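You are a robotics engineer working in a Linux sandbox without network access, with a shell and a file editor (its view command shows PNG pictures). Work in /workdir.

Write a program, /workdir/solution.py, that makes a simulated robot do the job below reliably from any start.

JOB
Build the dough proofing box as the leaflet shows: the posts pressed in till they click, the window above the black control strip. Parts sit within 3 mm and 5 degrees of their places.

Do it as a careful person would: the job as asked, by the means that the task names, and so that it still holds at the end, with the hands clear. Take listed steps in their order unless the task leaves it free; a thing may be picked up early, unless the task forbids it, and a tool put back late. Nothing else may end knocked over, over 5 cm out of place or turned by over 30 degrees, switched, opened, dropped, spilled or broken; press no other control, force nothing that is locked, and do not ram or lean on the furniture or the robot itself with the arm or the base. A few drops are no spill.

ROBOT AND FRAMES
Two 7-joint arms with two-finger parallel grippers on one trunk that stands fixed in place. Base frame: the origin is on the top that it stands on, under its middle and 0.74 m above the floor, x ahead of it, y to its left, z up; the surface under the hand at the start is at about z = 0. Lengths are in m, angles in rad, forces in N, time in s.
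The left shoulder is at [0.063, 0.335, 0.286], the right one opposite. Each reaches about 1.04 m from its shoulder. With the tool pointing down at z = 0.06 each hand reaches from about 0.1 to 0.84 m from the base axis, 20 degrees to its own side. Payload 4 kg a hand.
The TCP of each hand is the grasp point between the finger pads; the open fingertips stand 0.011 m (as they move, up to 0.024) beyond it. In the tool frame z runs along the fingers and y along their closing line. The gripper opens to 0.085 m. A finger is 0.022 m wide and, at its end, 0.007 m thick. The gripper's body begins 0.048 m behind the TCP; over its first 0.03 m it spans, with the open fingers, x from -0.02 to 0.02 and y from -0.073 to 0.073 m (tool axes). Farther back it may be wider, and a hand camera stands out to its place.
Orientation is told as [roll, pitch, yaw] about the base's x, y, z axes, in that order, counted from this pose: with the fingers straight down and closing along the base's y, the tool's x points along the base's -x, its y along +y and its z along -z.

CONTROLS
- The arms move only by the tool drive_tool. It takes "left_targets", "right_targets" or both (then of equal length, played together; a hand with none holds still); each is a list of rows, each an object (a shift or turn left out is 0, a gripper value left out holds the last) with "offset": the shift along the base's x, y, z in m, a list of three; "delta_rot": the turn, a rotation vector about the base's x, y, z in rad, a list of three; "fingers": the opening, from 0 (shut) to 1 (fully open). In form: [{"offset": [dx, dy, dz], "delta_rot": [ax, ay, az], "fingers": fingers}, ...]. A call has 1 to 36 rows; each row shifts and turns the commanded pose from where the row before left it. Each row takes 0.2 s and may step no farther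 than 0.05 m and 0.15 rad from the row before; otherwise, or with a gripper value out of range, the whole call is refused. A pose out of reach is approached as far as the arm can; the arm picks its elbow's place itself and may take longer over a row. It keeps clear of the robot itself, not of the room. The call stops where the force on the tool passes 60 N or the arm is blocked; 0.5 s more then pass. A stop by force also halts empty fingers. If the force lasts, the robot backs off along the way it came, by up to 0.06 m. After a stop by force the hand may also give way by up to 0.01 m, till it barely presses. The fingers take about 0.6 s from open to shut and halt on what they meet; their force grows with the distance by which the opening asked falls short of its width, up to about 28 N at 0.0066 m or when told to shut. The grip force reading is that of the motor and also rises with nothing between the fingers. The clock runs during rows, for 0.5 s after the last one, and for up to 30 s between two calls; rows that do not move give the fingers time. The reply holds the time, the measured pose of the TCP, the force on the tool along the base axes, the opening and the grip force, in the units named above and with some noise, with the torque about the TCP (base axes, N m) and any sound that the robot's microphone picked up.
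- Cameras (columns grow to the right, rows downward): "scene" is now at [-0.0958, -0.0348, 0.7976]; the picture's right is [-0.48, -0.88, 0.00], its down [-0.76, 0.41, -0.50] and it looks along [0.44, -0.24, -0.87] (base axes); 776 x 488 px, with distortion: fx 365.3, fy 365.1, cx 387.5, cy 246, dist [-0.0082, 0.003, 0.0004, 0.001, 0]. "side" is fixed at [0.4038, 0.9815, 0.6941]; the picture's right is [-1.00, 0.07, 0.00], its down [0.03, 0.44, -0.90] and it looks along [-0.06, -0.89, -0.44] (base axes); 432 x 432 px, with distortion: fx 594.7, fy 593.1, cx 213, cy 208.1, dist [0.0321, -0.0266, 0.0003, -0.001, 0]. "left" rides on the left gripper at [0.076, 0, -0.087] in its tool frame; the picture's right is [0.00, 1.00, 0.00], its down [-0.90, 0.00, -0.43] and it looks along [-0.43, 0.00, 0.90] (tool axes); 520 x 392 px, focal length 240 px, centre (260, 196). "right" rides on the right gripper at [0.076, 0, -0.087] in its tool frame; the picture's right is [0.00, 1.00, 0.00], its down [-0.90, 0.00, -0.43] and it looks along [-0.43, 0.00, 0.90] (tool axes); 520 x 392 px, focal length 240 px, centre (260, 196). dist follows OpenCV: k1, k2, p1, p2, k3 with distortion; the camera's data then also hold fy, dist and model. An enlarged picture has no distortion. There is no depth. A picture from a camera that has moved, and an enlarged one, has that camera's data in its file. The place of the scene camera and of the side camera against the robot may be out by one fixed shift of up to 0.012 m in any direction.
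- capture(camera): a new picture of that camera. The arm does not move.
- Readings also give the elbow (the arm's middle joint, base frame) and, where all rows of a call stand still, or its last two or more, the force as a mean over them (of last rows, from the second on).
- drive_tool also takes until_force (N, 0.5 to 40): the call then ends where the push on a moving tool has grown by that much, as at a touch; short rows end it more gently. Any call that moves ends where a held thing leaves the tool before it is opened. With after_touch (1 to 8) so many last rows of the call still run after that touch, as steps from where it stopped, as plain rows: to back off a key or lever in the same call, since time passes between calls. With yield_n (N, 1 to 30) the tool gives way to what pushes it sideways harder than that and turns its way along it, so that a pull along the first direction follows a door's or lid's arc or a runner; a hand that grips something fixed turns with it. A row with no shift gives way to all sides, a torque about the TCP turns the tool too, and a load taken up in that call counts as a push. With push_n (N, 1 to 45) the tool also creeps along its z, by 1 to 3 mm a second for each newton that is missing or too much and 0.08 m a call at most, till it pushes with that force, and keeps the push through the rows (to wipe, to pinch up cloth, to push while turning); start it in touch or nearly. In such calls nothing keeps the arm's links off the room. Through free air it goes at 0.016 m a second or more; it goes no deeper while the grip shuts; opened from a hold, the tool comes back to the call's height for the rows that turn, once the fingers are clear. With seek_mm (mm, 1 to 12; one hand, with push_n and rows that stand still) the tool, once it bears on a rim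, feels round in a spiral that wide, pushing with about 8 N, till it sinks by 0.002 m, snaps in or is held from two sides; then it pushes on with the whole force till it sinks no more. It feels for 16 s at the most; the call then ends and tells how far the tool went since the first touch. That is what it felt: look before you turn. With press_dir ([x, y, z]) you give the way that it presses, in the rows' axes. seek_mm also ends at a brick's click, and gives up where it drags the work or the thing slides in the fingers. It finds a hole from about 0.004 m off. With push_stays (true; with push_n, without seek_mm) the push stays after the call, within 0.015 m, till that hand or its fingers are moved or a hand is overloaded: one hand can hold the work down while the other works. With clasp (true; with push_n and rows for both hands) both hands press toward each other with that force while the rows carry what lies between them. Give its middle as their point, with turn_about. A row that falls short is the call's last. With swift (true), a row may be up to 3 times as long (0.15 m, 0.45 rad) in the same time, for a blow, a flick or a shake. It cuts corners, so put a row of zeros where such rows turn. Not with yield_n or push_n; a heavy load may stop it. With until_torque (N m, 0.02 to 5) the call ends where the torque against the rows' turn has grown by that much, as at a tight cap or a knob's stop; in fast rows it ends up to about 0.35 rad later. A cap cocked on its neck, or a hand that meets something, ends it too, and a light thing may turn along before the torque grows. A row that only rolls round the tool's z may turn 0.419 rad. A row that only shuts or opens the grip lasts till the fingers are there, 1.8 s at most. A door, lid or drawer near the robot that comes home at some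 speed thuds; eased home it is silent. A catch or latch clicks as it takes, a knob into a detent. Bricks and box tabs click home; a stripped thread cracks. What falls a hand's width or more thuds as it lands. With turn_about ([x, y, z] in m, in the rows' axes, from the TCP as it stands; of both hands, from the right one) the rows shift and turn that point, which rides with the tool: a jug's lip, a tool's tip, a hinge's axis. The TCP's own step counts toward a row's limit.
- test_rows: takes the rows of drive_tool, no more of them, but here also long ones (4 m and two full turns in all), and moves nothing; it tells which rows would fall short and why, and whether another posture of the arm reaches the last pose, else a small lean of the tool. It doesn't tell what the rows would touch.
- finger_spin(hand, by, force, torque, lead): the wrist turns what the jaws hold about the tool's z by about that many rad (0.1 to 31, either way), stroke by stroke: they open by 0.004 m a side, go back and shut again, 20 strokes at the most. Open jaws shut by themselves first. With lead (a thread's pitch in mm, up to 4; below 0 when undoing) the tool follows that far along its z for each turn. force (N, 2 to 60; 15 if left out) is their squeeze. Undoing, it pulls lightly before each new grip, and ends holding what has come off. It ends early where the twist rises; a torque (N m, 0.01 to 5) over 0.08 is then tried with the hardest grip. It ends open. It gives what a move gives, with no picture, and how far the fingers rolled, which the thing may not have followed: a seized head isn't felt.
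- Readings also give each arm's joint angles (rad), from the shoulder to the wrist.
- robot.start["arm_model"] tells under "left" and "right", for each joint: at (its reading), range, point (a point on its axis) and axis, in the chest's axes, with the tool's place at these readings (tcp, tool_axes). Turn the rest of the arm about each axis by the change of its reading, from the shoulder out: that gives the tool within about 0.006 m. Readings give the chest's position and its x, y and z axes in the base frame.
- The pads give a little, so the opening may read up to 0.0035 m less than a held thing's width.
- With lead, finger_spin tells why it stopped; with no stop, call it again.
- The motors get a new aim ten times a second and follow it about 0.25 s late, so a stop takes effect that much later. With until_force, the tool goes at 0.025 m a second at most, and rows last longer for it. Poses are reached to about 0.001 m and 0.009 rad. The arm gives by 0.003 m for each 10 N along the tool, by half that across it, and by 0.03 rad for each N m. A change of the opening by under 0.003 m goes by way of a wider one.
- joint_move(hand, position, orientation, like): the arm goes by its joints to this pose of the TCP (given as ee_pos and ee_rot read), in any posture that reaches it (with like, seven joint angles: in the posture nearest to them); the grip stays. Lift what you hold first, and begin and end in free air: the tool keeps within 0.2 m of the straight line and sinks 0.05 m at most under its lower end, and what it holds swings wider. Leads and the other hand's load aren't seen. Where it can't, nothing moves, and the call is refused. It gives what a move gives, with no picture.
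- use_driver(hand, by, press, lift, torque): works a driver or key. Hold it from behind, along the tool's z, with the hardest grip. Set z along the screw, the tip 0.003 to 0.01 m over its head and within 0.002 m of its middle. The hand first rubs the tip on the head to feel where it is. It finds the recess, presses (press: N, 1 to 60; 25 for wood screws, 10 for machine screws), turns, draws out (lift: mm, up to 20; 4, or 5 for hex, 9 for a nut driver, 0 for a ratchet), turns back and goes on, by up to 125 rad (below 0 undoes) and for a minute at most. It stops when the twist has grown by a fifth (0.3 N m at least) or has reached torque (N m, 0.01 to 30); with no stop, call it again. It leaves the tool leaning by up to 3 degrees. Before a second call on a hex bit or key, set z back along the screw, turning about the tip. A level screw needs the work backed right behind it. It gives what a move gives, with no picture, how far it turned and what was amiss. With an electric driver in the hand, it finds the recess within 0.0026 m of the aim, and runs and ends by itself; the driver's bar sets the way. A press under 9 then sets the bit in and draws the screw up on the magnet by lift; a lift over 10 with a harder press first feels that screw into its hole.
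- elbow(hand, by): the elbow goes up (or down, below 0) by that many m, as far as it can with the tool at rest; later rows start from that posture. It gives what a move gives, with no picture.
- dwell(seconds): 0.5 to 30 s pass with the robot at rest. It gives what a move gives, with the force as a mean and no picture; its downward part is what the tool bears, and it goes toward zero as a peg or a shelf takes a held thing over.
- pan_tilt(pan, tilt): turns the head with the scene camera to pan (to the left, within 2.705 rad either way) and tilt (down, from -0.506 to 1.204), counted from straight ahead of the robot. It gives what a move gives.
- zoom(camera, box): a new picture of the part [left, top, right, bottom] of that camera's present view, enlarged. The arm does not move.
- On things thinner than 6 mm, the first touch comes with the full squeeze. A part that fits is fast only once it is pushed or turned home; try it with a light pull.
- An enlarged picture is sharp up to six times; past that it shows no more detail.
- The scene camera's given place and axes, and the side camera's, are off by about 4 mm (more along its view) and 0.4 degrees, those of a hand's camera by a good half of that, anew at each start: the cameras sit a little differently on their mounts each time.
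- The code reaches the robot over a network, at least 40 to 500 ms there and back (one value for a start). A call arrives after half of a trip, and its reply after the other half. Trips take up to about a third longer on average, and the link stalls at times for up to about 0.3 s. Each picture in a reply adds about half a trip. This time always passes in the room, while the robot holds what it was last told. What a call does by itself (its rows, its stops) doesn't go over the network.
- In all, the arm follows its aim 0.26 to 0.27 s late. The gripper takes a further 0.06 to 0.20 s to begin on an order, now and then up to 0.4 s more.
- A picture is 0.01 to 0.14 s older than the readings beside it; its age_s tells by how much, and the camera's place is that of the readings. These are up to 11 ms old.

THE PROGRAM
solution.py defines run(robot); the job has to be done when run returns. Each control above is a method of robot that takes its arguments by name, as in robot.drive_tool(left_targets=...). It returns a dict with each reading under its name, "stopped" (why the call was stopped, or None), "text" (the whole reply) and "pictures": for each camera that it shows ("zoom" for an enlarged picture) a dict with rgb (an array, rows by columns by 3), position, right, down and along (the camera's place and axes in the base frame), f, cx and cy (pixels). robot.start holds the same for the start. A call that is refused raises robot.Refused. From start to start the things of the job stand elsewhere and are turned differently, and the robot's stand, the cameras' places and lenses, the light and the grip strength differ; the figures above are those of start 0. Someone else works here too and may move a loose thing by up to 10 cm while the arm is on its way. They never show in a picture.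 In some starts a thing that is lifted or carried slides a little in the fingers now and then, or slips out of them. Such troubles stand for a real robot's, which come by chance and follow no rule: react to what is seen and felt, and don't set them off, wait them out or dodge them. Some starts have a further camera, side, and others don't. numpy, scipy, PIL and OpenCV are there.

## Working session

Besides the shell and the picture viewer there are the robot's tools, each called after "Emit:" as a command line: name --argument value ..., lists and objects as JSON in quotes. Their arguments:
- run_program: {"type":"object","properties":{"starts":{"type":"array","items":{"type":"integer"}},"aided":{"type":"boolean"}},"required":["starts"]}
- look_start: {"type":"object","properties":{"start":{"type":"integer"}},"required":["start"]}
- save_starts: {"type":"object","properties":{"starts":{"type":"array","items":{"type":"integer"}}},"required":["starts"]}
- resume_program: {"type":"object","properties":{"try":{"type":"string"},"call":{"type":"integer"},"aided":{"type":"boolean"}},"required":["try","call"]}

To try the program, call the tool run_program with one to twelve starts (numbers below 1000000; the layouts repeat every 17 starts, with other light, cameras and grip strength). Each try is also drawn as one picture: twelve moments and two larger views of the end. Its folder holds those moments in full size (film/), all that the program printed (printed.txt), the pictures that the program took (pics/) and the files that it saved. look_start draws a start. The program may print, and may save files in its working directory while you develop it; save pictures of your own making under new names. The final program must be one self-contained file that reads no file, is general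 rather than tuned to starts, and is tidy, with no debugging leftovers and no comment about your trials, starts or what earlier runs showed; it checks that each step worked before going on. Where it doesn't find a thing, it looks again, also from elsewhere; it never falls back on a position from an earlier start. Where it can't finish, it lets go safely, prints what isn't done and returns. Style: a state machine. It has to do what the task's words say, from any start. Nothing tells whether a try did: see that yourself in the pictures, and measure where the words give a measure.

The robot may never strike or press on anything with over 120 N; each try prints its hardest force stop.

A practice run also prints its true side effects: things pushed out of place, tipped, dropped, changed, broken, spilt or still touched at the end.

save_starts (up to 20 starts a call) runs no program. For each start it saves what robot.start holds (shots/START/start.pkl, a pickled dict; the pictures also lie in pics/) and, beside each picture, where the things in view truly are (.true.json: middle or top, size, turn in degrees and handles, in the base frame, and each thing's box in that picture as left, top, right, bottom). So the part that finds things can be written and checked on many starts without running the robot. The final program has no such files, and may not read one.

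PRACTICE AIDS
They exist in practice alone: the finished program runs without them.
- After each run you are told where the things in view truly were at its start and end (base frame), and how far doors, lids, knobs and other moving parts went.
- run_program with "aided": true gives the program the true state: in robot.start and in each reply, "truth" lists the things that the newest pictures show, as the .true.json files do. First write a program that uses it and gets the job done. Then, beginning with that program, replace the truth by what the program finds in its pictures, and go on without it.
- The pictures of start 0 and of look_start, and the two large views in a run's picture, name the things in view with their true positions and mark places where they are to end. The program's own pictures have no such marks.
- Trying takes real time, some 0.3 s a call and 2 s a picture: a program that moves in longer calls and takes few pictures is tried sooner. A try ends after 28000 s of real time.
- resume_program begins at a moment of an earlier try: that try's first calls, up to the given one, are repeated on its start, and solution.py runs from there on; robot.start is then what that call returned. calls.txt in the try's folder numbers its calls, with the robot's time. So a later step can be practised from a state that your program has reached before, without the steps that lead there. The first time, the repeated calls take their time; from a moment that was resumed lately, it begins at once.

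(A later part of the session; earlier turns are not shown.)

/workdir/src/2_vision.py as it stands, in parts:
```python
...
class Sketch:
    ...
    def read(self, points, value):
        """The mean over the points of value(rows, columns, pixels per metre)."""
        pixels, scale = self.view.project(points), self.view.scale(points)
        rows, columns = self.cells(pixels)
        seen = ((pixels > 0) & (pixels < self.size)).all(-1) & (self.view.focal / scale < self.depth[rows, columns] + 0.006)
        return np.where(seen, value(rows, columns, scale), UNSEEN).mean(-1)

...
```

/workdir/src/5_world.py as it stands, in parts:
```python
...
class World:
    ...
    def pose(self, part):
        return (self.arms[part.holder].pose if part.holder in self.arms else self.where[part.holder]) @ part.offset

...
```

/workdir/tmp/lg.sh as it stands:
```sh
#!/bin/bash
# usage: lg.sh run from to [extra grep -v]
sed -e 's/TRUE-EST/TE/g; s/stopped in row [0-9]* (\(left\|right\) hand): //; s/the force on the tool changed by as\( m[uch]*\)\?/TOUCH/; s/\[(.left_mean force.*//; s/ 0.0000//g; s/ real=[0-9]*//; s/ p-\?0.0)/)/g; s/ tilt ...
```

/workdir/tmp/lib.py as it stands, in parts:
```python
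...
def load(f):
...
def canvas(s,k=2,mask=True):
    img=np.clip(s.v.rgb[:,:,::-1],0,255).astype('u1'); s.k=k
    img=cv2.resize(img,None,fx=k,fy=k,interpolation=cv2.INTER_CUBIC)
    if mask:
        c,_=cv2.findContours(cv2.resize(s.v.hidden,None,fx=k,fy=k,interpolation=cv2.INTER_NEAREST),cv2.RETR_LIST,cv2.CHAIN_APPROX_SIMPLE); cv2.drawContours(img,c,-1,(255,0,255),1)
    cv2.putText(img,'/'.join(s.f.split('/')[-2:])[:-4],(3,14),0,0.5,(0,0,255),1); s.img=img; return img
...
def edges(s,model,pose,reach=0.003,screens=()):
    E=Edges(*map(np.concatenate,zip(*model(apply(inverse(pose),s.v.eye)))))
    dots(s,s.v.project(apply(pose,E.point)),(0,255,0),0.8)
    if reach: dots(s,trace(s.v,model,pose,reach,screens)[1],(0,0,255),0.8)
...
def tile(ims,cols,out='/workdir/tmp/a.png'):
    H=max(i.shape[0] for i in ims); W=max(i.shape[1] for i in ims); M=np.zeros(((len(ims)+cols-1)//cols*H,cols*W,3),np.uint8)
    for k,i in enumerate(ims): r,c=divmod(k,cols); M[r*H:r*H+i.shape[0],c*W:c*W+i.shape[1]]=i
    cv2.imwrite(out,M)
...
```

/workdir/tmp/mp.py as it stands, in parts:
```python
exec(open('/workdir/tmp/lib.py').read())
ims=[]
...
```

```bash
cd /workdir; cat > tmp/v.py <<'EOF'
"""v.py scale cols run:call ... : views with the models drawn"""
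exec(open('/workdir/tmp/lib.py').read())
ims=[]
for f in sys.argv[3:]:
    s=load(f); canvas(s,float(sys.argv[1]),False); p=s.part
    if p and (p.holder in s.w.where or p.holder in s.b.arms): edges(s,p.kind.edges,s.w.pose(p),0)
    ims.append(s.img)
tile(ims,int(sys.argv[2]))
EOF
ls runs/028_start35 | grep "^v3[6-9]" | tr '\n' ' '; ls runs/028_start56 | grep "^v0[6-8]" | tr '\n' ' '; bash tmp/lg.sh 028_start35 355 371 | cut -c1-120;  bash tmp/lg.sh 028_start56 66 72| cut -c1-120; grep "find rack" runs/028_start56/log.txt | head -2; python3 tmp/v.py 0.9 3 028_start35:366 028_start35:376 028_start35:380 028_start56:068 028_start56:070 028_start56:078
```

```text
v361_lid_approach_right.pkl v363_lid_approach_right.pkl v366_lid_approach_right.pkl v368_lid_approach_right.pkl v376_lid_lift_right.pkl v380_lid_recover_left.pkl v387_lid_recover_left.pkl v395_lid_recover_left.pkl v399_lid_align_right.pkl v065_pan_check_right.pkl v069_rack_approach_right.pkl v071_rack_approach_right.pkl v078_rack_lift_right.pkl v081_rack_align_right.pkl v085_rack_recover_left.pkl v089_rack_align_right.pkl  #355 r (0.3705 -0.0054 0.1471 y126.4 p-0.2) F [-3.8, -5.4, 22.3] T [-0.14, 0.16, 0.07] op 0.0039 
 #356 r (0.3704 -0.0050 0.1298 y126.6 p-0.3) F [-4.5, -3.9, 22.7] T [-0.16, 0.21, 0.07] op 0.0039 
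 over seat -10.8 False
 #357 r (0.3703 -0.0053 0.1297 y126.5 p-0.3) F [0.3, 1.1, 0.2] T [-0.02, 0.02, 0.0] op 0.0321 
 #359 measure base 0.86/194 [ 0.2 -0.8 0.8 -0.7] TE(0.1 0.2 -0.3 y0.4)
 #359 find base 0.025 0.81 (0.3128 -0.0507 y128.1) TE(2.1 -3.2 0.5 y-1.1)
 #359 measure base 0.55/123 [ 0.2 -0.8 0.6 5.3] TE(1.9 -2.5 -0.1 y-1.4)
 placed window TE(-0.5 -0.2 -0.3 y0.4) fit 0.63/71 [ 0. 1.1 -0. -8.5]
 plan Fetch right cost 2.13 grip(0.0000 0.0424 y150.0 p17.2) 
#359 t=671 APPROACH lid
 #361 measure lid 0.36/41 [-1.4 0. 0. -1.5] TE(0.2 6.0 -0.0 y0.2)
 #361 find lid 0.025 0.86 (0.2706 -0.3202 y-173.1) TE(0.7 0.7 0.0 y0.1)
 #361 measure lid 1.00/112 [ 0.4 1.1 0.3 -0.5] TE(0.3 -0.4 -0.3 y0.2)
 #363 measure lid 0.01/1 [4.6 0. 0.1 5.5] TE(63.0 53.6 -0.1 y-1.2)
 #363 find lid 0.025 0.30 NO
 #363 find lid 0.15 0.72 (0.2104 -0.3814 y-173.8) TE(0.6 1.6 0.0 y-0.2)
 #363 measure lid 1.00/100 [ 1.9 1.5 0.3 -10. ] TE(-1.3 0.1 -0.3 y0.3)
 plan Fetch right cost 3.14 grip(0.0000 0.0436 y150.0 p25.8) 
#363 t=680 APPROACH lid
 #366 measure lid 1.00/79 [-1.7 0.4 0.4 0.4] TE(0.3 -0.3 -0.4 y0.3)
 #366 find lid 0.025 0.78 (0.2087 -0.3831 y-174.3) TE(-1.3 0.1 0.0 y0.3)
 #366 measure lid 1.00/79 [-1.7 0.4 0.4 0.4] TE(0.3 -0.3 -0.4 y0.3)
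 #368 measure lid 1.00/77 [ 0.8 -0.3 0.7 -0.8] TE(-0.4 -0.0 -0.7 y0.4)
 #368 find lid 0.025 0.76 (0.2079 -0.3833 y-174.3) TE(-2.2 -0.1 0.0 y0.3)
 #368 measure lid 1.00/77 [-1.7 -0.1 0.7 -0.8] TE(-0.4 -0.0 -0.7 y0.4)
 #370 r (0.2094 -0.3816 0.0438 y-24.6 p25.7) F [-1.0, 0.1, 0.3] T [0.01, -0.01, -0.03] op 0.0639 
 #69 measure rack 1.00/220 [ 2.3 1.6 -0.6 -4.1] TE(-0.7 -0.2 0.6 y-0.5)
 #69 find rack 0.025 0.80 (0.6173 -0.3283 y-154.2) TE(0.2 -0.4 0.0 y-0.8)
 #69 measure rack 1.00/220 [ 0.9 -0.2 -0.6 -4.1] TE(-0.7 -0.2 0.6 y-0.5)
 #71 measure rack 0.09/17 [ 0. 1.1 -0. -32.3] TE(51.2 7.6 0.0 y-0.7)
 #71 find rack 0.025 0.68 (0.5967 -0.3448 y-150.2) TE(26.6 -1.2 0.0 y-6.8)
 #71 measure rack 0.88/154 [ 0.3 2.2 -0.6 -112.6] TE(26.6 -0.4 0.6 y-0.4)
    #5 find rack None 0.93 (0.6178 -0.3261 0.0000 y-154.2 p0.0) TRUE-EST(1.6 1.4 0.0 y-0.8 tilt0)
    #69 find rack 0.025 0.80 (0.6173 -0.3283 0.0000 y-154.2 p0.0) TRUE-EST(0.2 -0.4 0.0 y-0.8 tilt0)Traceback (most recent call last):
  File "/workdir/tmp/v.py", line 5, in <module>
    s=load(f); canvas(s,float(sys.argv[1]),False); p=s.part
  File "<string>", line 16, in load
IndexError: list index out of range
```

View /workdir/tmp/a.png

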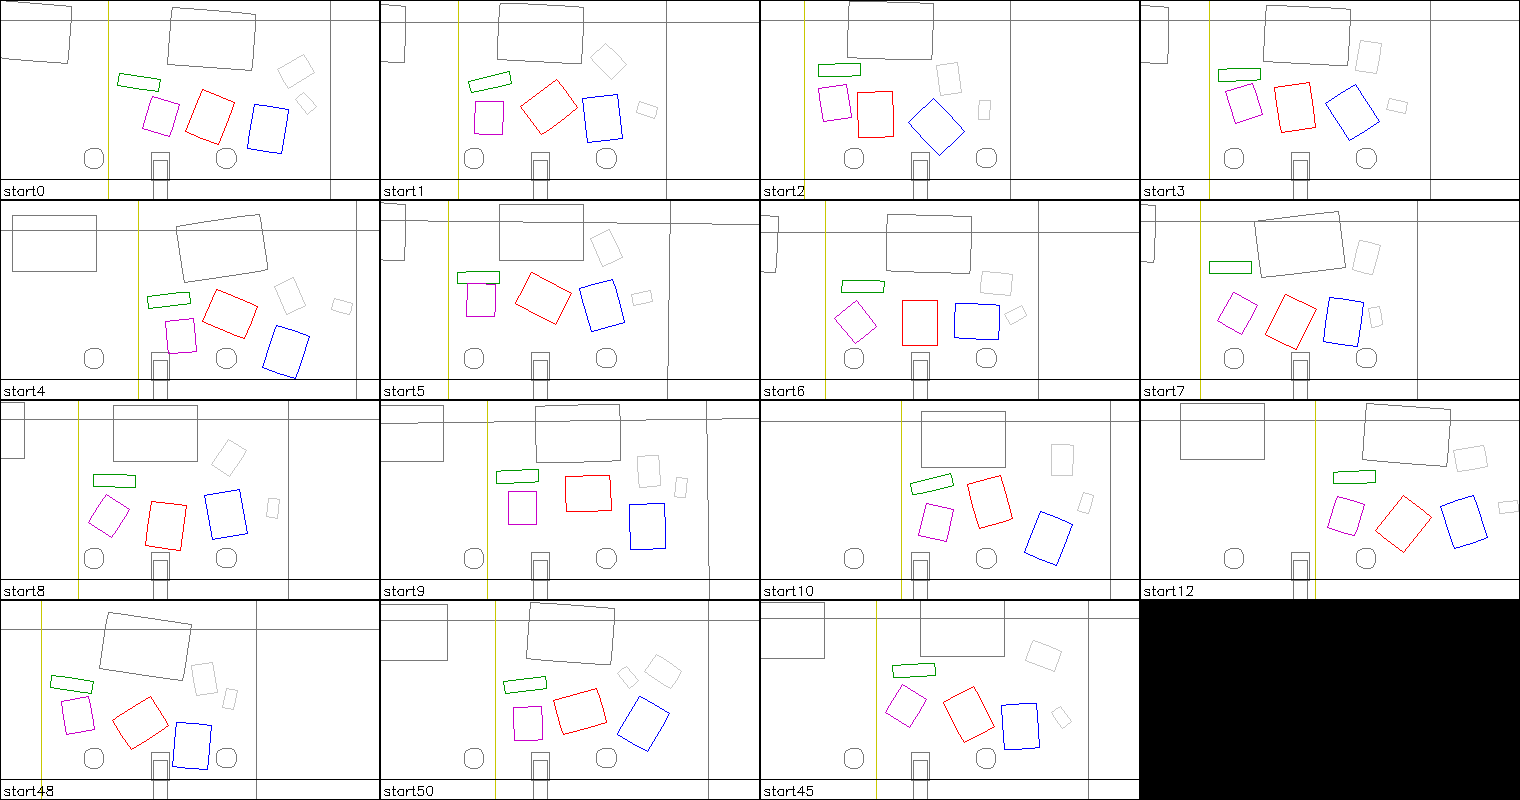

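```bash
cd /workdir && wc src/*.py && cat src/3_things.py src/4_arm.py
```

```text
   180    962   6823 src/1_geometry.py
   361   2198  18746 src/2_vision.py
   339   2057  15881 src/3_things.py
   317   1837  16107 src/4_arm.py
   260   1726  14484 src/5_world.py
   255   1899  15466 src/6_planner.py
   525   2427  24723 src/7_builder.py
   129   1066   8863 src/debug.py
  2366  14172 121093 total

# ---------------------------------------------------------------- the things, and how they look

BASE_SIZE = (0.2242, 0.1742, 0.039)
BASE_TOP = 0.034
SOCKET_X, SOCKET_Y, SOCKET_HALF, SOCKET_FLOOR = 0.095, 0.070, 0.0103, 0.014
STRIP_HALF, STRIP_Y = 0.0745, -0.0795
POST_SIZE, POST_CORE, POST_FOOT = (0.0197, 0.0197, 0.135), 0.0043, 0.02
POST_TOP = SOCKET_FLOOR + POST_SIZE[2]
PANEL_HEIGHT, PANEL_THICKNESS, LONG_PANEL, SHORT_PANEL = 0.1145, 0.004, 0.179, 0.129
PAN_SIZE, PAN_ROUNDING = (0.095, 0.056, 0.016), 0.009
RACK_SIZE = (0.152, 0.106, 0.030)
SLATS, SLAT_HALF, SLAT_FOOT = (-0.047, -0.0157, 0.0157, 0.047), 0.006, 0.021
LID_SIZE = (0.223, 0.173, 0.038)
LID_PLUG, LID_TOP = 0.008, 0.0108
POST_STAND_SIZE = (0.21, 0.0593, 0.026)
PANEL_STAND_SIZE = (0.14, 0.164, 0.03)
SLOT_FLOOR, RIB_SIZE = 0.008, (0.104, 0.018, 0.03)
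POST_SLOTS = (-0.0825, -0.0275, 0.0275, 0.0825)
PANEL_SLOTS = (-0.063, -0.021, 0.021, 0.063)
LEAFLET_WIDTH, LEAFLET_LENGTH, LEAFLET_SLOPE = 0.42, 0.3, 1.085
TABLE_DEPTH, TABLE_TOP = 0.8, Box(frame(z=-0.5), np.array([3, 3, 0.5]))
SIDES = np.array([(1, 0, 0), (-1, 0, 0), (0, 1, 0), (0, -1, 0)])


def table_cues(margin):
    """The table's right, back and front edges, counted from its back right corner."""
    right = grid(np.linspace(-0.76, -0.04, 20), 0, 0)
    back = grid(0, np.linspace(0.04, 1.3, 25), 0)
    front = back - [TABLE_DEPTH, 0, 0]
    return [Cue(WARM, 0.2, points + np.multiply(inward, margin), points - np.multiply(inward, margin))
            for points, inward in ((right, (0, 1, 0)), (back, (-1, 0, 0)), (front, (1, 0, 0)))]


def leaflet_board(pose):
    """The frame of a leaflet's sloping board: x across it, y up it."""
    return pose @ rigid((0, 0, 0), (LEAFLET_SLOPE, 0, 0))


def leaflet_cues(margin):
    board = leaflet_board(np.eye(4))

    def foot(offset):
        return apply(board, grid(spread(0.19, 12), -offset, 0))

    def sides(offset, low, high):
        return apply(board, grid(both(LEAFLET_WIDTH / 2 + offset), np.linspace(low, high, 6), 0))

    def head(offset):
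        return apply(board, grid(spread(0.19, 8), LEAFLET_LENGTH + offset, 0))

    return [Cue(COOL, 0.35, foot(-margin), foot(margin)),
            Cue(BLUE, 0.4, sides(-margin, 0.015, 0.13), sides(margin, 0.015, 0.13)),
            Cue(BLUE, 0.15, np.concatenate([sides(-margin, 0.15, 0.28), head(-margin)]),
                np.concatenate([sides(margin, 0.15, 0.28), head(margin)]))]


def base_cues(margin):
    sockets = grid(both(SOCKET_X), both(SOCKET_Y), BASE_TOP)
    beside = np.concatenate([sockets * [1, 0.6, 1], sockets * [0.65, 1, 1]])
    return [Cue(COOL, 0.35, *outline(BASE_SIZE[0] / 2, BASE_SIZE[1] / 2, (0, BASE_TOP), margin)),
            Cue(LIGHT, 0.35, beside, np.tile(sockets, (2, 1)))]


def corner_cues(margin):
    """The four posts on the base, and the rack between them."""
    posts = grid(both(SOCKET_X), both(SOCKET_Y), np.linspace(0.06, POST_TOP, 5))
    slats = grid(spread(0.05, 5), SLATS[1:3], BASE_TOP + RACK_SIZE[2])
    return [Cue(GREEN, 0.15, posts, stacked(posts, grid(spread(0.025, 3), spread(0.025, 3), 0))),
            Cue(GREEN, 0.15, posts, np.tile(slats, (2, 1)))]


def strip_cues(margin):
    strip = grid(spread(0.06, 9), (STRIP_Y - BASE_SIZE[1] / 2) / 2, BASE_TOP)
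    return [Cue(LIGHT, 1.0, strip * [1, -1, 1], strip)]


def lid_cues(margin):
    around = grid(both(0.035), both(0.035), LID_TOP)
    knob = grid(both(0.005), both(0.005), LID_SIZE[2] - 0.004)
    return [Cue(COOL, 0.35, *outline(LID_SIZE[0] / 2, LID_SIZE[1] / 2, LID_TOP, margin)),
            Cue(GREEN, 0.25, knob, around)]


def pan_cues(margin):
    inner, outer = outline(PAN_SIZE[0] / 2, PAN_SIZE[1] / 2, (0.004, PAN_SIZE[2]), margin)
    return [Cue(COOL, 0.35, inner[side], outer[side]) for side in (slice(0, 14, 2), slice(1, 14, 2), slice(14, 24))]


def rack_cues(margin):
    along, top = spread(0.05, 5), RACK_SIZE[2]
    slats = grid(along, SLATS, top)
    ends = grid(both(1), SLATS, 1)
    half = RACK_SIZE[0] / 2
    return [Cue(LIGHT, 0.35, slats, slats + [0, 0.0157, 0]), Cue(LIGHT, 0.35, slats, slats - [0, 0.0157, 0]),
            Cue(LIGHT, 0.35, ends * [half - margin, 1, top], stacked(ends * [half + margin, 1, top], grid(0, 0, (0, -top)))),
            Cue(YELLOW, 0.06, slats, slats * [1, 0, 0] + np.sign(slats) * [0, 0.09, 0])]


def post_stand_cues(slots):
    """The stand with posts in these slots."""
    def model(margin):
        posts = grid(slots, 0, np.linspace(0.04, 0.135, 6))
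        half = np.array(POST_STAND_SIZE) / 2
        return [Cue(GREEN, 0.35, posts, stacked(posts, [(0.0275, 0, 0), (-0.0275, 0, 0), (0, 0.03, 0), (0, -0.03, 0)])),
                Cue(LIGHT, 0.25, *outline(half[0], half[1], POST_STAND_SIZE[2], margin))]
    return model


def panel_stand_cues(panels):
    """The stand with white panels, given as (slot, length), in it."""
    def model(margin):
        top = SLOT_FLOOR + PANEL_HEIGHT
        cues = [Cue(LIGHT, 0.15, *outline(PANEL_STAND_SIZE[0] / 2, PANEL_STAND_SIZE[1] / 2, SLOT_FLOOR, margin))]
        for slot, length in panels:
            rim = grid(spread(length / 2 - margin, 8), slot, top)
            face = grid(both(length / 2 - margin), slot, np.linspace(0.07, top - 0.005, 3))
            cues.append(Cue(BLUE, 0.15, np.concatenate([rim, rim, face]),
                            np.concatenate([rim + [0, 0.013, 0], rim - [0, 0.013, 0],
                                            face + np.sign(face) * [2 * margin, 0, 0]])))
        return cues
    return model


def upper(outward):
    return outward[2] > 0


def top_edges(size, tint, trim=0.004, radius=0.0):
    """The upper edges that outline a block of this size."""
    high = np.array(size) * [0.5, 0.5, 1]
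    return lambda eye: silhouette(high * [-1, -1, 0], high, eye, tint, trim, radius, keep=upper)


def base_edges(eye):
    """The base's upper outline, the black strip's inner edge and the near rims of the sockets."""
    high = np.array([BASE_SIZE[0] / 2, BASE_SIZE[1] / 2, BASE_TOP])
    edges = silhouette(high * [-1, -1, 0], high, eye, BLUE, 0.006, 0.003, keep=lambda out: out[2] > 0 and out[1] >= 0)
    edges.append(edge((-0.07, STRIP_Y, BASE_TOP), (0.07, STRIP_Y, BASE_TOP), (0, -1, 0), LIGHT))
    for socket in grid(both(SOCKET_X), both(SOCKET_Y), BASE_TOP):
        for side in SIDES:
            if (eye - socket) @ side > SOCKET_HALF:
                middle, along = socket + SOCKET_HALF * side, 0.008 * np.cross(side, (0, 0, 1))
                edges.append(edge(middle - along, middle + along, -side, LIGHT, spacing=0.003))
    return edges


def rack_edges(eye):
    half, top = RACK_SIZE[0] / 2, RACK_SIZE[2]
    return [line for y in SLATS
            for line in silhouette((-half, y - SLAT_HALF, SLAT_FOOT), (half, y + SLAT_HALF, top), eye,
                                   (0.7, 0.5, -1.2), spacing=0.0027, keep=lambda out: out[2] > 0 or out[1] == 0)]


def post_edges(eye, buried=0.0):
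    """A post's sides, the corner blocks and the core at its top, and its foot unless that is buried."""
    half, top, tint = POST_SIZE[0] / 2, POST_SIZE[2], (-1, 0, 0)
    edges = silhouette((-half, -half, buried), (half, half, top), eye, tint, spacing=0.004, keep=lambda out: out[2] == 0)
    for side in SIDES:
        along, up = np.cross(side, (0, 0, 1)), np.array([0, 0, top])
        spans = [(half * side + up, *span) for span in ((-0.009, -0.0055), (0.0055, 0.009)) if eye @ side < half]
        spans += [(POST_CORE * side + up, -0.003, 0.003)] * bool(eye @ side < -0.02)
        spans += [(0.0094 * side, -0.008, 0.008)] * bool(eye @ side > 0.02 and not buried)
        edges += [edge(middle + first * along, middle + last * along, side, tint, spacing=0.001) for middle, first, last in spans]
    return edges


def pan_edges(eye):
    """The pan's rounded rim: its outer edge, or its inner one where the eye sees the wall from outside."""
    straight = np.array([*(np.array(PAN_SIZE[:2]) / 2 - PAN_ROUNDING), 0])
    edges = []
    for angle in np.radians(np.arange(0, 360, 30)):
        side, along = np.round(frame(yaw=angle)[:3, :2].T, 6)
        middle = straight * np.sign(side) + PAN_ROUNDING * side + [0, 0, PAN_SIZE[2] - 0.0003]
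        inner = (eye - middle) @ side > 0
        middle -= 0.0012 * inner * side
        reach = along * (0.002 if along[:2].all() else np.abs(along) @ straight)
        edges.append(edge(middle - reach, middle + reach, side, (0, -inner.astype(int), 0), spacing=0.003))
    return edges


def lid_edges(eye):
    high = np.array([LID_SIZE[0] / 2, LID_SIZE[1] / 2, LID_TOP])
    return silhouette((-high[0], -high[1], LID_PLUG), high, eye, BLUE, 0.004)


def panel_edges(length):
    """A panel's outline and the two ends of its top."""
    high = np.array([length / 2, PANEL_THICKNESS / 2, PANEL_HEIGHT])
    ends = [edge(high * [side, -0.3, 1], high * [side, 0.3, 1], (side, 0, 0), spacing=0.0001) for side in both(1)]
    return lambda eye: ends + silhouette(high * [-1, -1, 0], high, eye, (0, 0, 0), trim=0.005, spacing=0.003)


def loose_post_edges(eye):
    """A post seen from any side: its outline, and its grooves, which end above its foot."""
    half, top = POST_SIZE[0] / 2, POST_SIZE[2]
    edges = silhouette((-half, -half, 0), (half, half, top), eye, (0, 0, 0), spacing=0.002)
    for side in SIDES[SIDES @ unit(eye - [0, 0, top / 2]) > 0.4]:
        across, foot = 0.003 * np.cross(side, (0, 0, 1)), half * side + [0, 0, POST_FOOT]
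        edges.append(edge(foot - across, foot + across, (0, 0, 1), spacing=0.001))
        edges += [edge(foot + rim, foot + rim + [0, 0, top - POST_FOOT], unit(rim), spacing=0.004) for rim in both(across)]
    return edges


def rectangle(half):
    """The sides of the rectangle between the two half sizes that aren't zero."""
    wires = np.unique(wire_frame(Box(np.eye(4), np.array(half))), axis=0)
    return wires[lengths(wires) > 0]


def groove_contrast(views, pose):
    """How plainly the views show grooves near the top of a post in this pose."""
    patch = grid(spread(0.006, 7), POST_SIZE[1] / 2, POST_SIZE[2] - np.linspace(0.004, POST_FOOT - 0.005, 5))
    contrasts = []
    for view in views:
        image = view.layer(LIGHT, 0)
        for face in pose @ frame(yaw=POST.turns):
            points = apply(face, patch)
            if unit(view.eye - points.mean(0)) @ face[:3, 1] > 0.3:
                contrasts.append(np.ptp(sample(image, view.project(points)).reshape(7, 5).mean(1)))
    return np.median([contrast for contrast in contrasts if np.isfinite(contrast)] or [0])


def plate_shape(size, height):
    wires = rectangle((size[0] / 2, size[1] / 2, 0)) + [0, 0, height]
    return Shape(wires, grid(both(size[0] / 4), both(size[1] / 4), height), COOL, 0.3)


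def panel_shape(length):
    wires = rectangle((length / 2, 0, PANEL_HEIGHT / 2)) + [0, 0, PANEL_HEIGHT / 2]
    return Shape(wires, grid(spread(0.35 * length, 3), 0, (0.02, 0.057, 0.095)), COOL, 0.3)


POST_SHAPE = Shape(wire_frame(block(np.eye(4), POST_SIZE)), grid(0, 0, np.linspace(0.01, 0.125, 6)), GREEN, 0.65)
RACK_SHAPE = Shape(np.concatenate([rectangle((RACK_SIZE[0] / 2, SLAT_HALF, 0)) + [0, y, RACK_SIZE[2]] for y in SLATS]),
                   grid(both(0.04), SLATS, RACK_SIZE[2]), LIGHT, 0.5)


@dataclass(frozen=True, eq=False)
class Kind:
    """How a kind of part looks, and how it is gripped and seated. Heights are those of the part's foot."""
    size: tuple
    edges: object
    shape: Shape
    grip_height: float          # of the TCP above the foot
    width: float                # opening that holds it
    gape: float                 # opening that passes over it
    headings: int               # evenly spaced turns of the hand that can grip it
    symmetry: int               # evenly spaced turns at which it fits its seat
    offsets: tuple              # where along it the fingers may grip
    look_height: float          # how far above the grip the hand stands to see it whole
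    entry: float                # height over the table at which it starts to enter its seat
    slack: float                # how far above its seat a touch may stop it once it has entered
    push: float                 # the force that takes it over the lead-in of its seat

    @property
    def turns(self):
        return np.arange(self.symmetry) * 2 * np.pi / self.symmetry

    @property
    def centre(self):
        return frame(z=self.size[2] / 2)

    @property
    def upended(self):
        return self.centre @ frame(pitch=np.pi) @ inverse(self.centre)

    @property
    def flips(self):
        """The ways up in which it is the same."""
        return np.array([np.eye(4), self.upended] if self in PANELS else [np.eye(4)])

    @property
    def rise(self):
        """How far above a grip the hand has to be able to stand."""
        return max(self.entry + 0.03, self.look_height) + 0.01

    @property
    def clicks(self):
        return self is POST or self in PANELS

    def laid_flat(self, pose):
        """The nearest pose in which it lies on the table with its thinnest way up."""
        middle = pose @ self.centre
        axis = np.argmax((np.abs(middle[2, :3]) + 1) * np.isclose(self.size, min(self.size)))
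        up = middle[:3, axis] * np.copysign(1, middle[2, axis])
        turn = unit(np.cross(up, (0, 0, 1))) * np.arccos(min(up[2], 1))
        return rigid((*middle[:2, 3], min(self.size) / 2), turn) @ frame(*-middle[:3, 3]) @ pose


PAN = Kind(PAN_SIZE, pan_edges, plate_shape(PAN_SIZE, PAN_SIZE[2]),
           0.022, 0.056, 0.078, 2, 2, (0, -0.02, 0.02), 0.12, 0.039, 0.012, 4)
RACK = Kind(RACK_SIZE, rack_edges, RACK_SHAPE, 0.039, 0.0435, 0.050, 2, 2, (0, -0.02, 0.02), 0.15, 0.039, 0.008, 4)
POST = Kind(POST_SIZE, post_edges, POST_SHAPE, 0.125, 0.02, 0.04, 4, 4, (0,), 0.12, BASE_TOP, 0.013, 9)
LONG, SHORT = (Kind((length, PANEL_THICKNESS, PANEL_HEIGHT), panel_edges(length), panel_shape(length),
                    0.106, PANEL_THICKNESS, 0.032, 2, 2, (0, -0.015, 0.015), 0.13, POST_TOP, 0.02, 6)
               for length in (LONG_PANEL, SHORT_PANEL))
LID = Kind(LID_SIZE, lid_edges, plate_shape(LID_SIZE, LID_TOP), 0.040, 0.029, 0.064, 12, 2, (0,), 0.2, POST_TOP, 0.004, 5)
PANELS = (LONG, SHORT)
LID_SEAT = POST_TOP - LID_PLUG


@dataclass(eq=False)
class Part:
    """A part lies at `offset` in the frame of its `holder`: itself, a stand, the base or a hand."""
    name: str
    kind: Kind
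    seats: list
    holder: str
    offset: np.ndarray
    grip: np.ndarray = None     # the pose in its frame at which a hand took it
    astray: bool = False        # it has lain, or lies, otherwise than it was set out


def solid(kind, pose):
    """The boxes that closely enclose a part."""
< truncated lines 327-376 >
        self.rest = np.array(model["at"])
        self.range = np.array(model["range"])
        self.axes = unit(np.array(model["axis"]) @ chest[:3, :3].T)
        self.points = apply(chest, model["point"])
        self.hand = np.eye(4)
        self.hand[:3, :3] = Rotation.from_matrix(np.array(model["tool_axes"]).T).as_matrix() @ TOOL_TO_HAND
        self.hand[:3, 3] = model["tcp"]
        self.hand = chest @ self.hand
        self.cross = np.cross(np.eye(3), self.axes[:, None])

    def forward(self, angles):
        """The hand's poses, and a point and the axis of each joint."""
        pose = np.tile(np.eye(4), (len(angles), 1, 1))
        points, axes = [], []
        for change, point, axis, cross in zip((angles - self.rest).T[:, :, None, None], self.points, self.axes, self.cross):
            points.append(pose[:, :3, :3] @ point + pose[:, :3, 3])
            axes.append(pose[:, :3, :3] @ axis)
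            joint = np.tile(np.eye(4), (len(angles), 1, 1))
            joint[:, :3, :3] += np.sin(change) * cross + (1 - np.cos(change)) * (cross @ cross)
            joint[:, :3, 3] = point - joint[:, :3, :3] @ point
            pose = pose @ joint
        return pose @ self.hand, np.stack(points, 1), np.stack(axes, 1)

    def follow(self, angles, paths, swivel=True):
        """Follows paths of stations with the least joint motion, as the arm's own control does.

        Gives the joint angles and the joints' points along each path, and its worst miss.
        """
        targets = posed(paths)
        angles = np.broadcast_to(angles, (len(paths), 7))
        hand, points, axes = self.forward(angles)
        trail, worst = [], np.zeros(len(paths))

        def error(target):
            turn = np.cross(hand[:, :3, :3], target[:, :3, :3], axis=1).sum(2) / 2
            return np.concatenate([target[:, :3, 3] - hand[:, :3, 3], turn], 1)

        for target in np.moveaxis(targets, 1, 0):
            for _ in range(2):
                jacobian = np.concatenate([np.cross(axes, hand[:, None, :3, 3] - points), axes], 2)
                jacobian[:, 2] *= swivel
                normal = jacobian.transpose(0, 2, 1) @ jacobian + 1e-4 * np.eye(6)
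                change = (jacobian @ np.linalg.solve(normal, error(target)[..., None]))[..., 0]
                angles = np.clip(angles + np.clip(change, -0.5, 0.5), *self.range.T)
                hand, points, axes = self.forward(angles)
            worst = np.maximum(worst, np.linalg.norm(error(target) * [1, 1, 1, 0.2, 0.2, 0.2], axis=1))
            trail.append((angles, points))
        return *(np.stack(values, 1) for values in zip(*trail)), worst

    def upright(self, stations):
        """The joint angles that reach each station with the elbow straight up and the wrist least twisted."""
        azimuth = np.arctan2(*(stations[:, :2] - self.points[0, :2]).T[::-1])
        angles = np.tile([0, 0.3, 0, 1.7, 0, np.pi - 2, 0], (len(stations), 1))
        angles[:, 0] = azimuth * np.sign(self.axes[0, 2])
        start, end = station(self.forward(angles)[0]), stations.copy()
        end[:, 3] = start[:, 3] + wrap(end[:, 3] - start[:, 3])
        return self.follow(angles, between(start, end, 12), swivel=False)[0][:, -1]

    def strain(self, angles):
        """A cost that grows as joints near their limits, or the wrist straightens, along each path."""
        low = (angles - np.maximum(self.range[:, 0], [-9, -9, -9, -9, -9, 0.15, -9])) / [0.5, 0.3, 0.5, 0.55, 0.5, 0.3, 0.5]
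        high = (self.range[:, 1] - angles) / [0.5, 0.3, 0.5, 0.17, 0.5, 0.3, 0.5]
        room = np.minimum(low, high).min(1)
        return np.where(room.min(1) < 0.15, np.inf, 5 * (np.maximum(1 - room, 0) ** 2).sum(1))

    def boxes(self, angles):
        """The column, upper arm, forearm and wrist."""
        hand, points, _ = (value[0] for value in self.forward(np.array([angles])))
        ends = [points[0] * [1, 1, 0], points[1], points[3], points[5], apply(hand, [0, 0, 0.17])]
        return [rod(start, end, 0.05) for start, end in zip(ends, ends[1:])]


# Balls (x, y, z, radius) that enclose a hand, in its frame: behind the fingers, and roughly as a whole.
PALM_BALLS = np.array([(0, 0, 0.072, 0.024), (0, 0, 0.1, 0.045), (0.085, 0, 0.1, 0.03), (0, 0, 0.165, 0.047),
                       (0.05, -0.022, 0.155, 0.028), (0.05, 0.022, 0.155, 0.028), (0, 0, 0.24, 0.048)])
HAND_BALLS = np.concatenate([grid(0, both(0.035), -0.003, 0.018), grid(0, both(0.047), 0.05, 0.028), PALM_BALLS[1:]])


def finger_length(opening):
    """How far the fingertips stand beyond the TCP."""
    return 0.024 - 0.013 * (opening / FULL_OPENING) ** 2


def hand_balls(opening):
    """Balls that closely enclose a hand whose fingers stand this far apart."""
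    pad, tip = opening / 2, -finger_length(opening)
    return np.concatenate([grid(spread(0.0075, 3), both(pad + 0.0037), (tip + 0.0037, tip + 0.011), 0.0037),
                           grid(both(0.005), both(pad + 0.007), (tip + 0.02, tip + 0.032), 0.007),
                           grid(both(0.008), both(pad + 0.013), tip + 0.05, 0.013),
                           grid(0, both(pad / 2 + 0.031), 0.06, 0.022), PALM_BALLS])


ROW_STEP, ROW_TURN, MOST_ROWS = 0.044, 0.14, 36
LIFTS = (0, 0.025, 0.05, 0.09, 0.13, 0.17, 0.22)


class Trouble(Exception):
    """A step can't be carried out."""


class Dropped(Trouble):
    """The part has left the fingers."""


class Stuck(Trouble):
    """The job can't go on."""


def rows_needed(start, end):
    """How many full rows lie between two stations."""
    change = end - start
    turn = np.abs(change[..., 3]) + np.linalg.norm(change[..., 4:], axis=-1)
    return np.maximum(np.linalg.norm(change[..., :3], axis=-1) / ROW_STEP, turn / ROW_TURN)


def between(start, end, count):
    """Evenly spaced stations after each start, up to its end."""
    return start[..., None, :] + (end - start)[..., None, :] * np.linspace(0, 1, count + 1)[1:, None]


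def eased(leg, pace):
    """Stations along a leg, one a row, that speed up from its start and slow down to its end."""
    marks = np.concatenate([[0], np.cumsum(rows_needed(leg[:-1], leg[1:]))]) / pace
    count = int(np.ceil(marks[-1] + 2)) if marks[-1] > 0.6 else 1
    speed = np.minimum(np.minimum(np.arange(1, count + 1), np.arange(count, 0, -1)) / 3, 1)
    return np.column_stack([np.interp(np.cumsum(speed) / speed.sum() * marks[-1], marks, column) for column in leg.T])


class Link:
    """The robot's controls, its latest readings, and whether it has heard a part click home."""

    def __init__(self, robot):
        self.robot, self.readings, self.clicked = robot, robot.start, False

    def call(self, control, **arguments):
        try:
            reply = getattr(self.robot, control)(**arguments)
        except self.robot.Refused as refusal:
            raise Trouble(f"{control} was refused: {refusal}") from refusal
        if "left_ee_pos" in reply:
            self.readings = reply
        self.clicked |= "snap" in str(reply.get("heard"))
        return reply


class Arm:
    """One arm: its readings, the cost of its postures and its moves. A station is (x, y, z, yaw, pitch, roll)."""

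    def __init__(self, link, side):
        self.link, self.side, self.other = link, side, None
        self.outward = 1 if side == "left" else -1
        chest = np.eye(4)
        chest[:3] = np.column_stack([*link.readings["chest axes"], link.readings["chest position"]])
        self.chain = Chain(link.readings["arm_model"][side], chest)
        self.shoulder = self.chain.points[0, :2]

    def reading(self, name):
        return self.link.readings[f"{self.side}_{name}"]

    @property
    def pose(self):
        return rigid(self.reading("ee_pos"), Rotation.from_euler("xyz", self.reading("ee_rot")).as_rotvec()) @ frame(yaw=np.pi)

    @property
    def angles(self):
        return np.array(self.reading("joint angles"))

    def links(self):
        return self.chain.boxes(self.angles)

    def gripper(self):
        return hand_boxes(self.pose, self.reading("opening"))

    def body(self):
        """The arm and its hand, with the margin that the robot keeps between its arms."""
        return [padded(box, 0.017) for box in self.links() + self.gripper()[-4:]]

    def body_at(self, pose):
        """The arm and its shut hand, as they would stand at this pose."""
        return self.chain.boxes(self.chain.upright(station(pose)[None])[0]) + hand_boxes(pose, 0)[-4:]

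    def clearance(self, paths, joints, boxes, balls=HAND_BALLS):
        """How close the forearm, and the balls that ride on the hand, come to the boxes along each path."""
        elbow, wrist = joints[:, :, 3:4], joints[:, :, 5:6]
        forearm = elbow + (wrist - elbow) * np.linspace(0, 1, 4)[:, None]
        centres = np.concatenate([apply(posed(paths), balls[:, :3]), forearm], 2).reshape(len(paths), -1, 3)
        radii = np.tile(np.concatenate([balls[:, 3], [0.06, 0.05, 0.05, 0.055]]), paths.shape[1])
        return np.min([(distance(box, centres) - radii).min(1) for box in boxes], 0)

    def rate(self, stations, boxes, rise=0.0, things=()):
        """The cost of coming down on each station from that far above; infinite where the arm can't.

        Hand and forearm keep clear of the boxes, the forearm of the things too.
        """
        high = stations + [0, 0, rise, 0, 0, 0]
        paths = np.concatenate([high[:, None], between(high, stations, 4)], 1)
        angles, joints, miss = self.chain.follow(self.chain.upright(high), paths)
        room = np.minimum(self.clearance(paths, joints, boxes),
                          self.clearance(paths[:, -1:], joints[:, -1:], [TABLE_TOP, *things], HAND_BALLS[:0]))
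        cost = self.chain.strain(angles) + 6 * np.maximum(1 - room / 0.04, 0) ** 2 + 0.1 * angles[:, -1, 6] ** 2
        return np.where((miss > 0.003) | (room < 0), np.inf, cost)

    def relax(self, boxes):
        """Brings an elbow that has drifted to the side back up, if the joints' way there is clear."""
        goal = self.chain.upright(station(self.pose)[None])
        hands, joints, _ = self.chain.forward(between(self.angles, goal[0], 8))
        drifted = np.abs(self.angles - goal[0])[[2, 4]].max() > 0.45 and np.isfinite(self.chain.strain(goal[None])[0])
        if drifted and self.clearance(station(hands)[None], joints[None], boxes)[0] > 0.02:
            with contextlib.suppress(Trouble):
                self.link.call("joint_move", hand=self.side, position=self.reading("ee_pos"),
                               orientation=self.reading("ee_rot"), like=goal[0].tolist())

    def route(self, goal, fixed, loose, load, lowest):
        """Three legs to the goal: up, round the shoulder and down, clear of the fixed and over the loose boxes."""
        ends = np.array([station(self.pose), goal])
        radial = ends[:, :2] - self.shoulder
        polar = np.column_stack([np.linalg.norm(radial, axis=1), np.arctan2(radial[:, 1], radial[:, 0]), ends[:, 2:]])
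        turn = wrap(goal[3] - ends[0, 3])
        hump = np.sin(np.linspace(0, np.pi, 21))
        best = (np.inf, None)
        for bulges in ((0,), (-0.24, -0.16, -0.08, 0.08, 0.16)):
            options = grid((turn, turn - np.copysign(2 * np.pi, turn)), lowest + np.array(LIFTS), bulges)
            tops = np.tile(polar, (len(options), 1, 1))
            tops[:, :, 2] = np.maximum(tops[:, :, 2], options[:, 1:2])
            tops[:, 1, 3] = ends[0, 3] + options[:, 0]
            sweep = np.concatenate([tops[:, :1], between(tops[:, 0], tops[:, 1], 20)], 1)
            radius, azimuth = sweep[..., 0] + options[:, 2:] * hump, sweep[..., 1]
            sweep[..., :2] = self.shoulder + radius[..., None] * np.stack([np.cos(azimuth), np.sin(azimuth)], -1)
            last = sweep[:, -1].copy()
            last[:, 2] = goal[2]
            paths = np.concatenate([between(ends[0], sweep[:, 0], 4), sweep[:, 1:], between(sweep[:, -1], last, 4)], 1)
            angles, joints, miss = self.chain.follow(self.angles, paths)
            level = slice(3, 24)
            room = np.minimum(self.clearance(paths, joints, fixed),
                              self.clearance(paths[:, level], joints[:, level], fixed + loose, np.vstack([HAND_BALLS, load])))
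            penalty = 40 * np.maximum(1 - room / 0.03, 0) ** 2 + 2 * np.minimum(self.chain.strain(angles), 20)
            penalty += 8 * np.maximum(np.abs(angles[:, -1, 2]) - 0.8, 0)
            cost = np.where((miss > 0.01) | (room < -0.01), np.inf,
                            penalty + 2 * angles[:, -1, 6] ** 2 + rows_needed(paths[:, :-1], paths[:, 1:]).sum(1))
            index = np.argmin(cost)
            if cost[index] < best[0]:
                best = (cost[index], [sweep[index, :1], sweep[index, 1:], last[index, None]])
                if penalty[index] < 2:
                    break
        if best[1] is None:
            raise Trouble(f"the {self.side} arm has no clear way")
        return best[1]

    def drive(self, legs, pace=1.0, fingers=None, **options):
        """Moves along legs of stations, counted from the measured pose. Gives why it stopped, or None."""
        poses, last = [self.pose], station(self.pose)
        for leg in legs:
            leg = np.vstack([last, leg])
            leg[:, 3] = np.unwrap(leg[:, 3])
            if rows_needed(leg[:-1], leg[1:]).sum() > 0.02 or len(legs) == 1:
                poses += list(posed(eased(leg, pace)))
                last = leg[-1]
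        rows = [{"offset": (new[:3, 3] - old[:3, 3]).tolist(),
                 "delta_rot": Rotation.from_matrix(new[:3, :3] @ old[:3, :3].T).as_rotvec().tolist()}
                for old, new in zip(poses, poses[1:] + poses[-1:])]
        if fingers is not None:
            rows[0]["fingers"] = min(fingers / FULL_OPENING, 1.0)
        for first in range(0, len(rows), MOST_ROWS):
            reply = self.link.call("drive_tool", **{f"{self.side}_targets": rows[first:first + MOST_ROWS]}, **options)
            if reply["stopped"]:
                return reply["stopped"]
        return None

    def move(self, pose, **options):
        return self.drive([station(pose)], **options)

    def settle(self, pose):
        """Takes out what the play in the joints has left between the hand and this pose."""
        for _ in range(3):
            shift, turn = gap(self.pose, pose)
            if (shift < 0.0004 and turn < 0.003) or self.move(pose):
                break

    def touch(self, shift, force):
        """Moves slowly by this shift at most, till the hand meets something. Tells whether it did."""
        return bool(self.move(frame(*shift) @ self.pose, pace=0.05, until_force=force))

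    def load(self):
        """The mean force and the torque on the hand at rest."""
        self.link.call("dwell", seconds=0.5)
        return np.array([self.reading("mean force"), self.reading("torque")])

    def set_fingers(self, opening):
        self.link.call("drive_tool", **{f"{self.side}_targets": [{"fingers": min(opening / FULL_OPENING, 1.0)}]})
```

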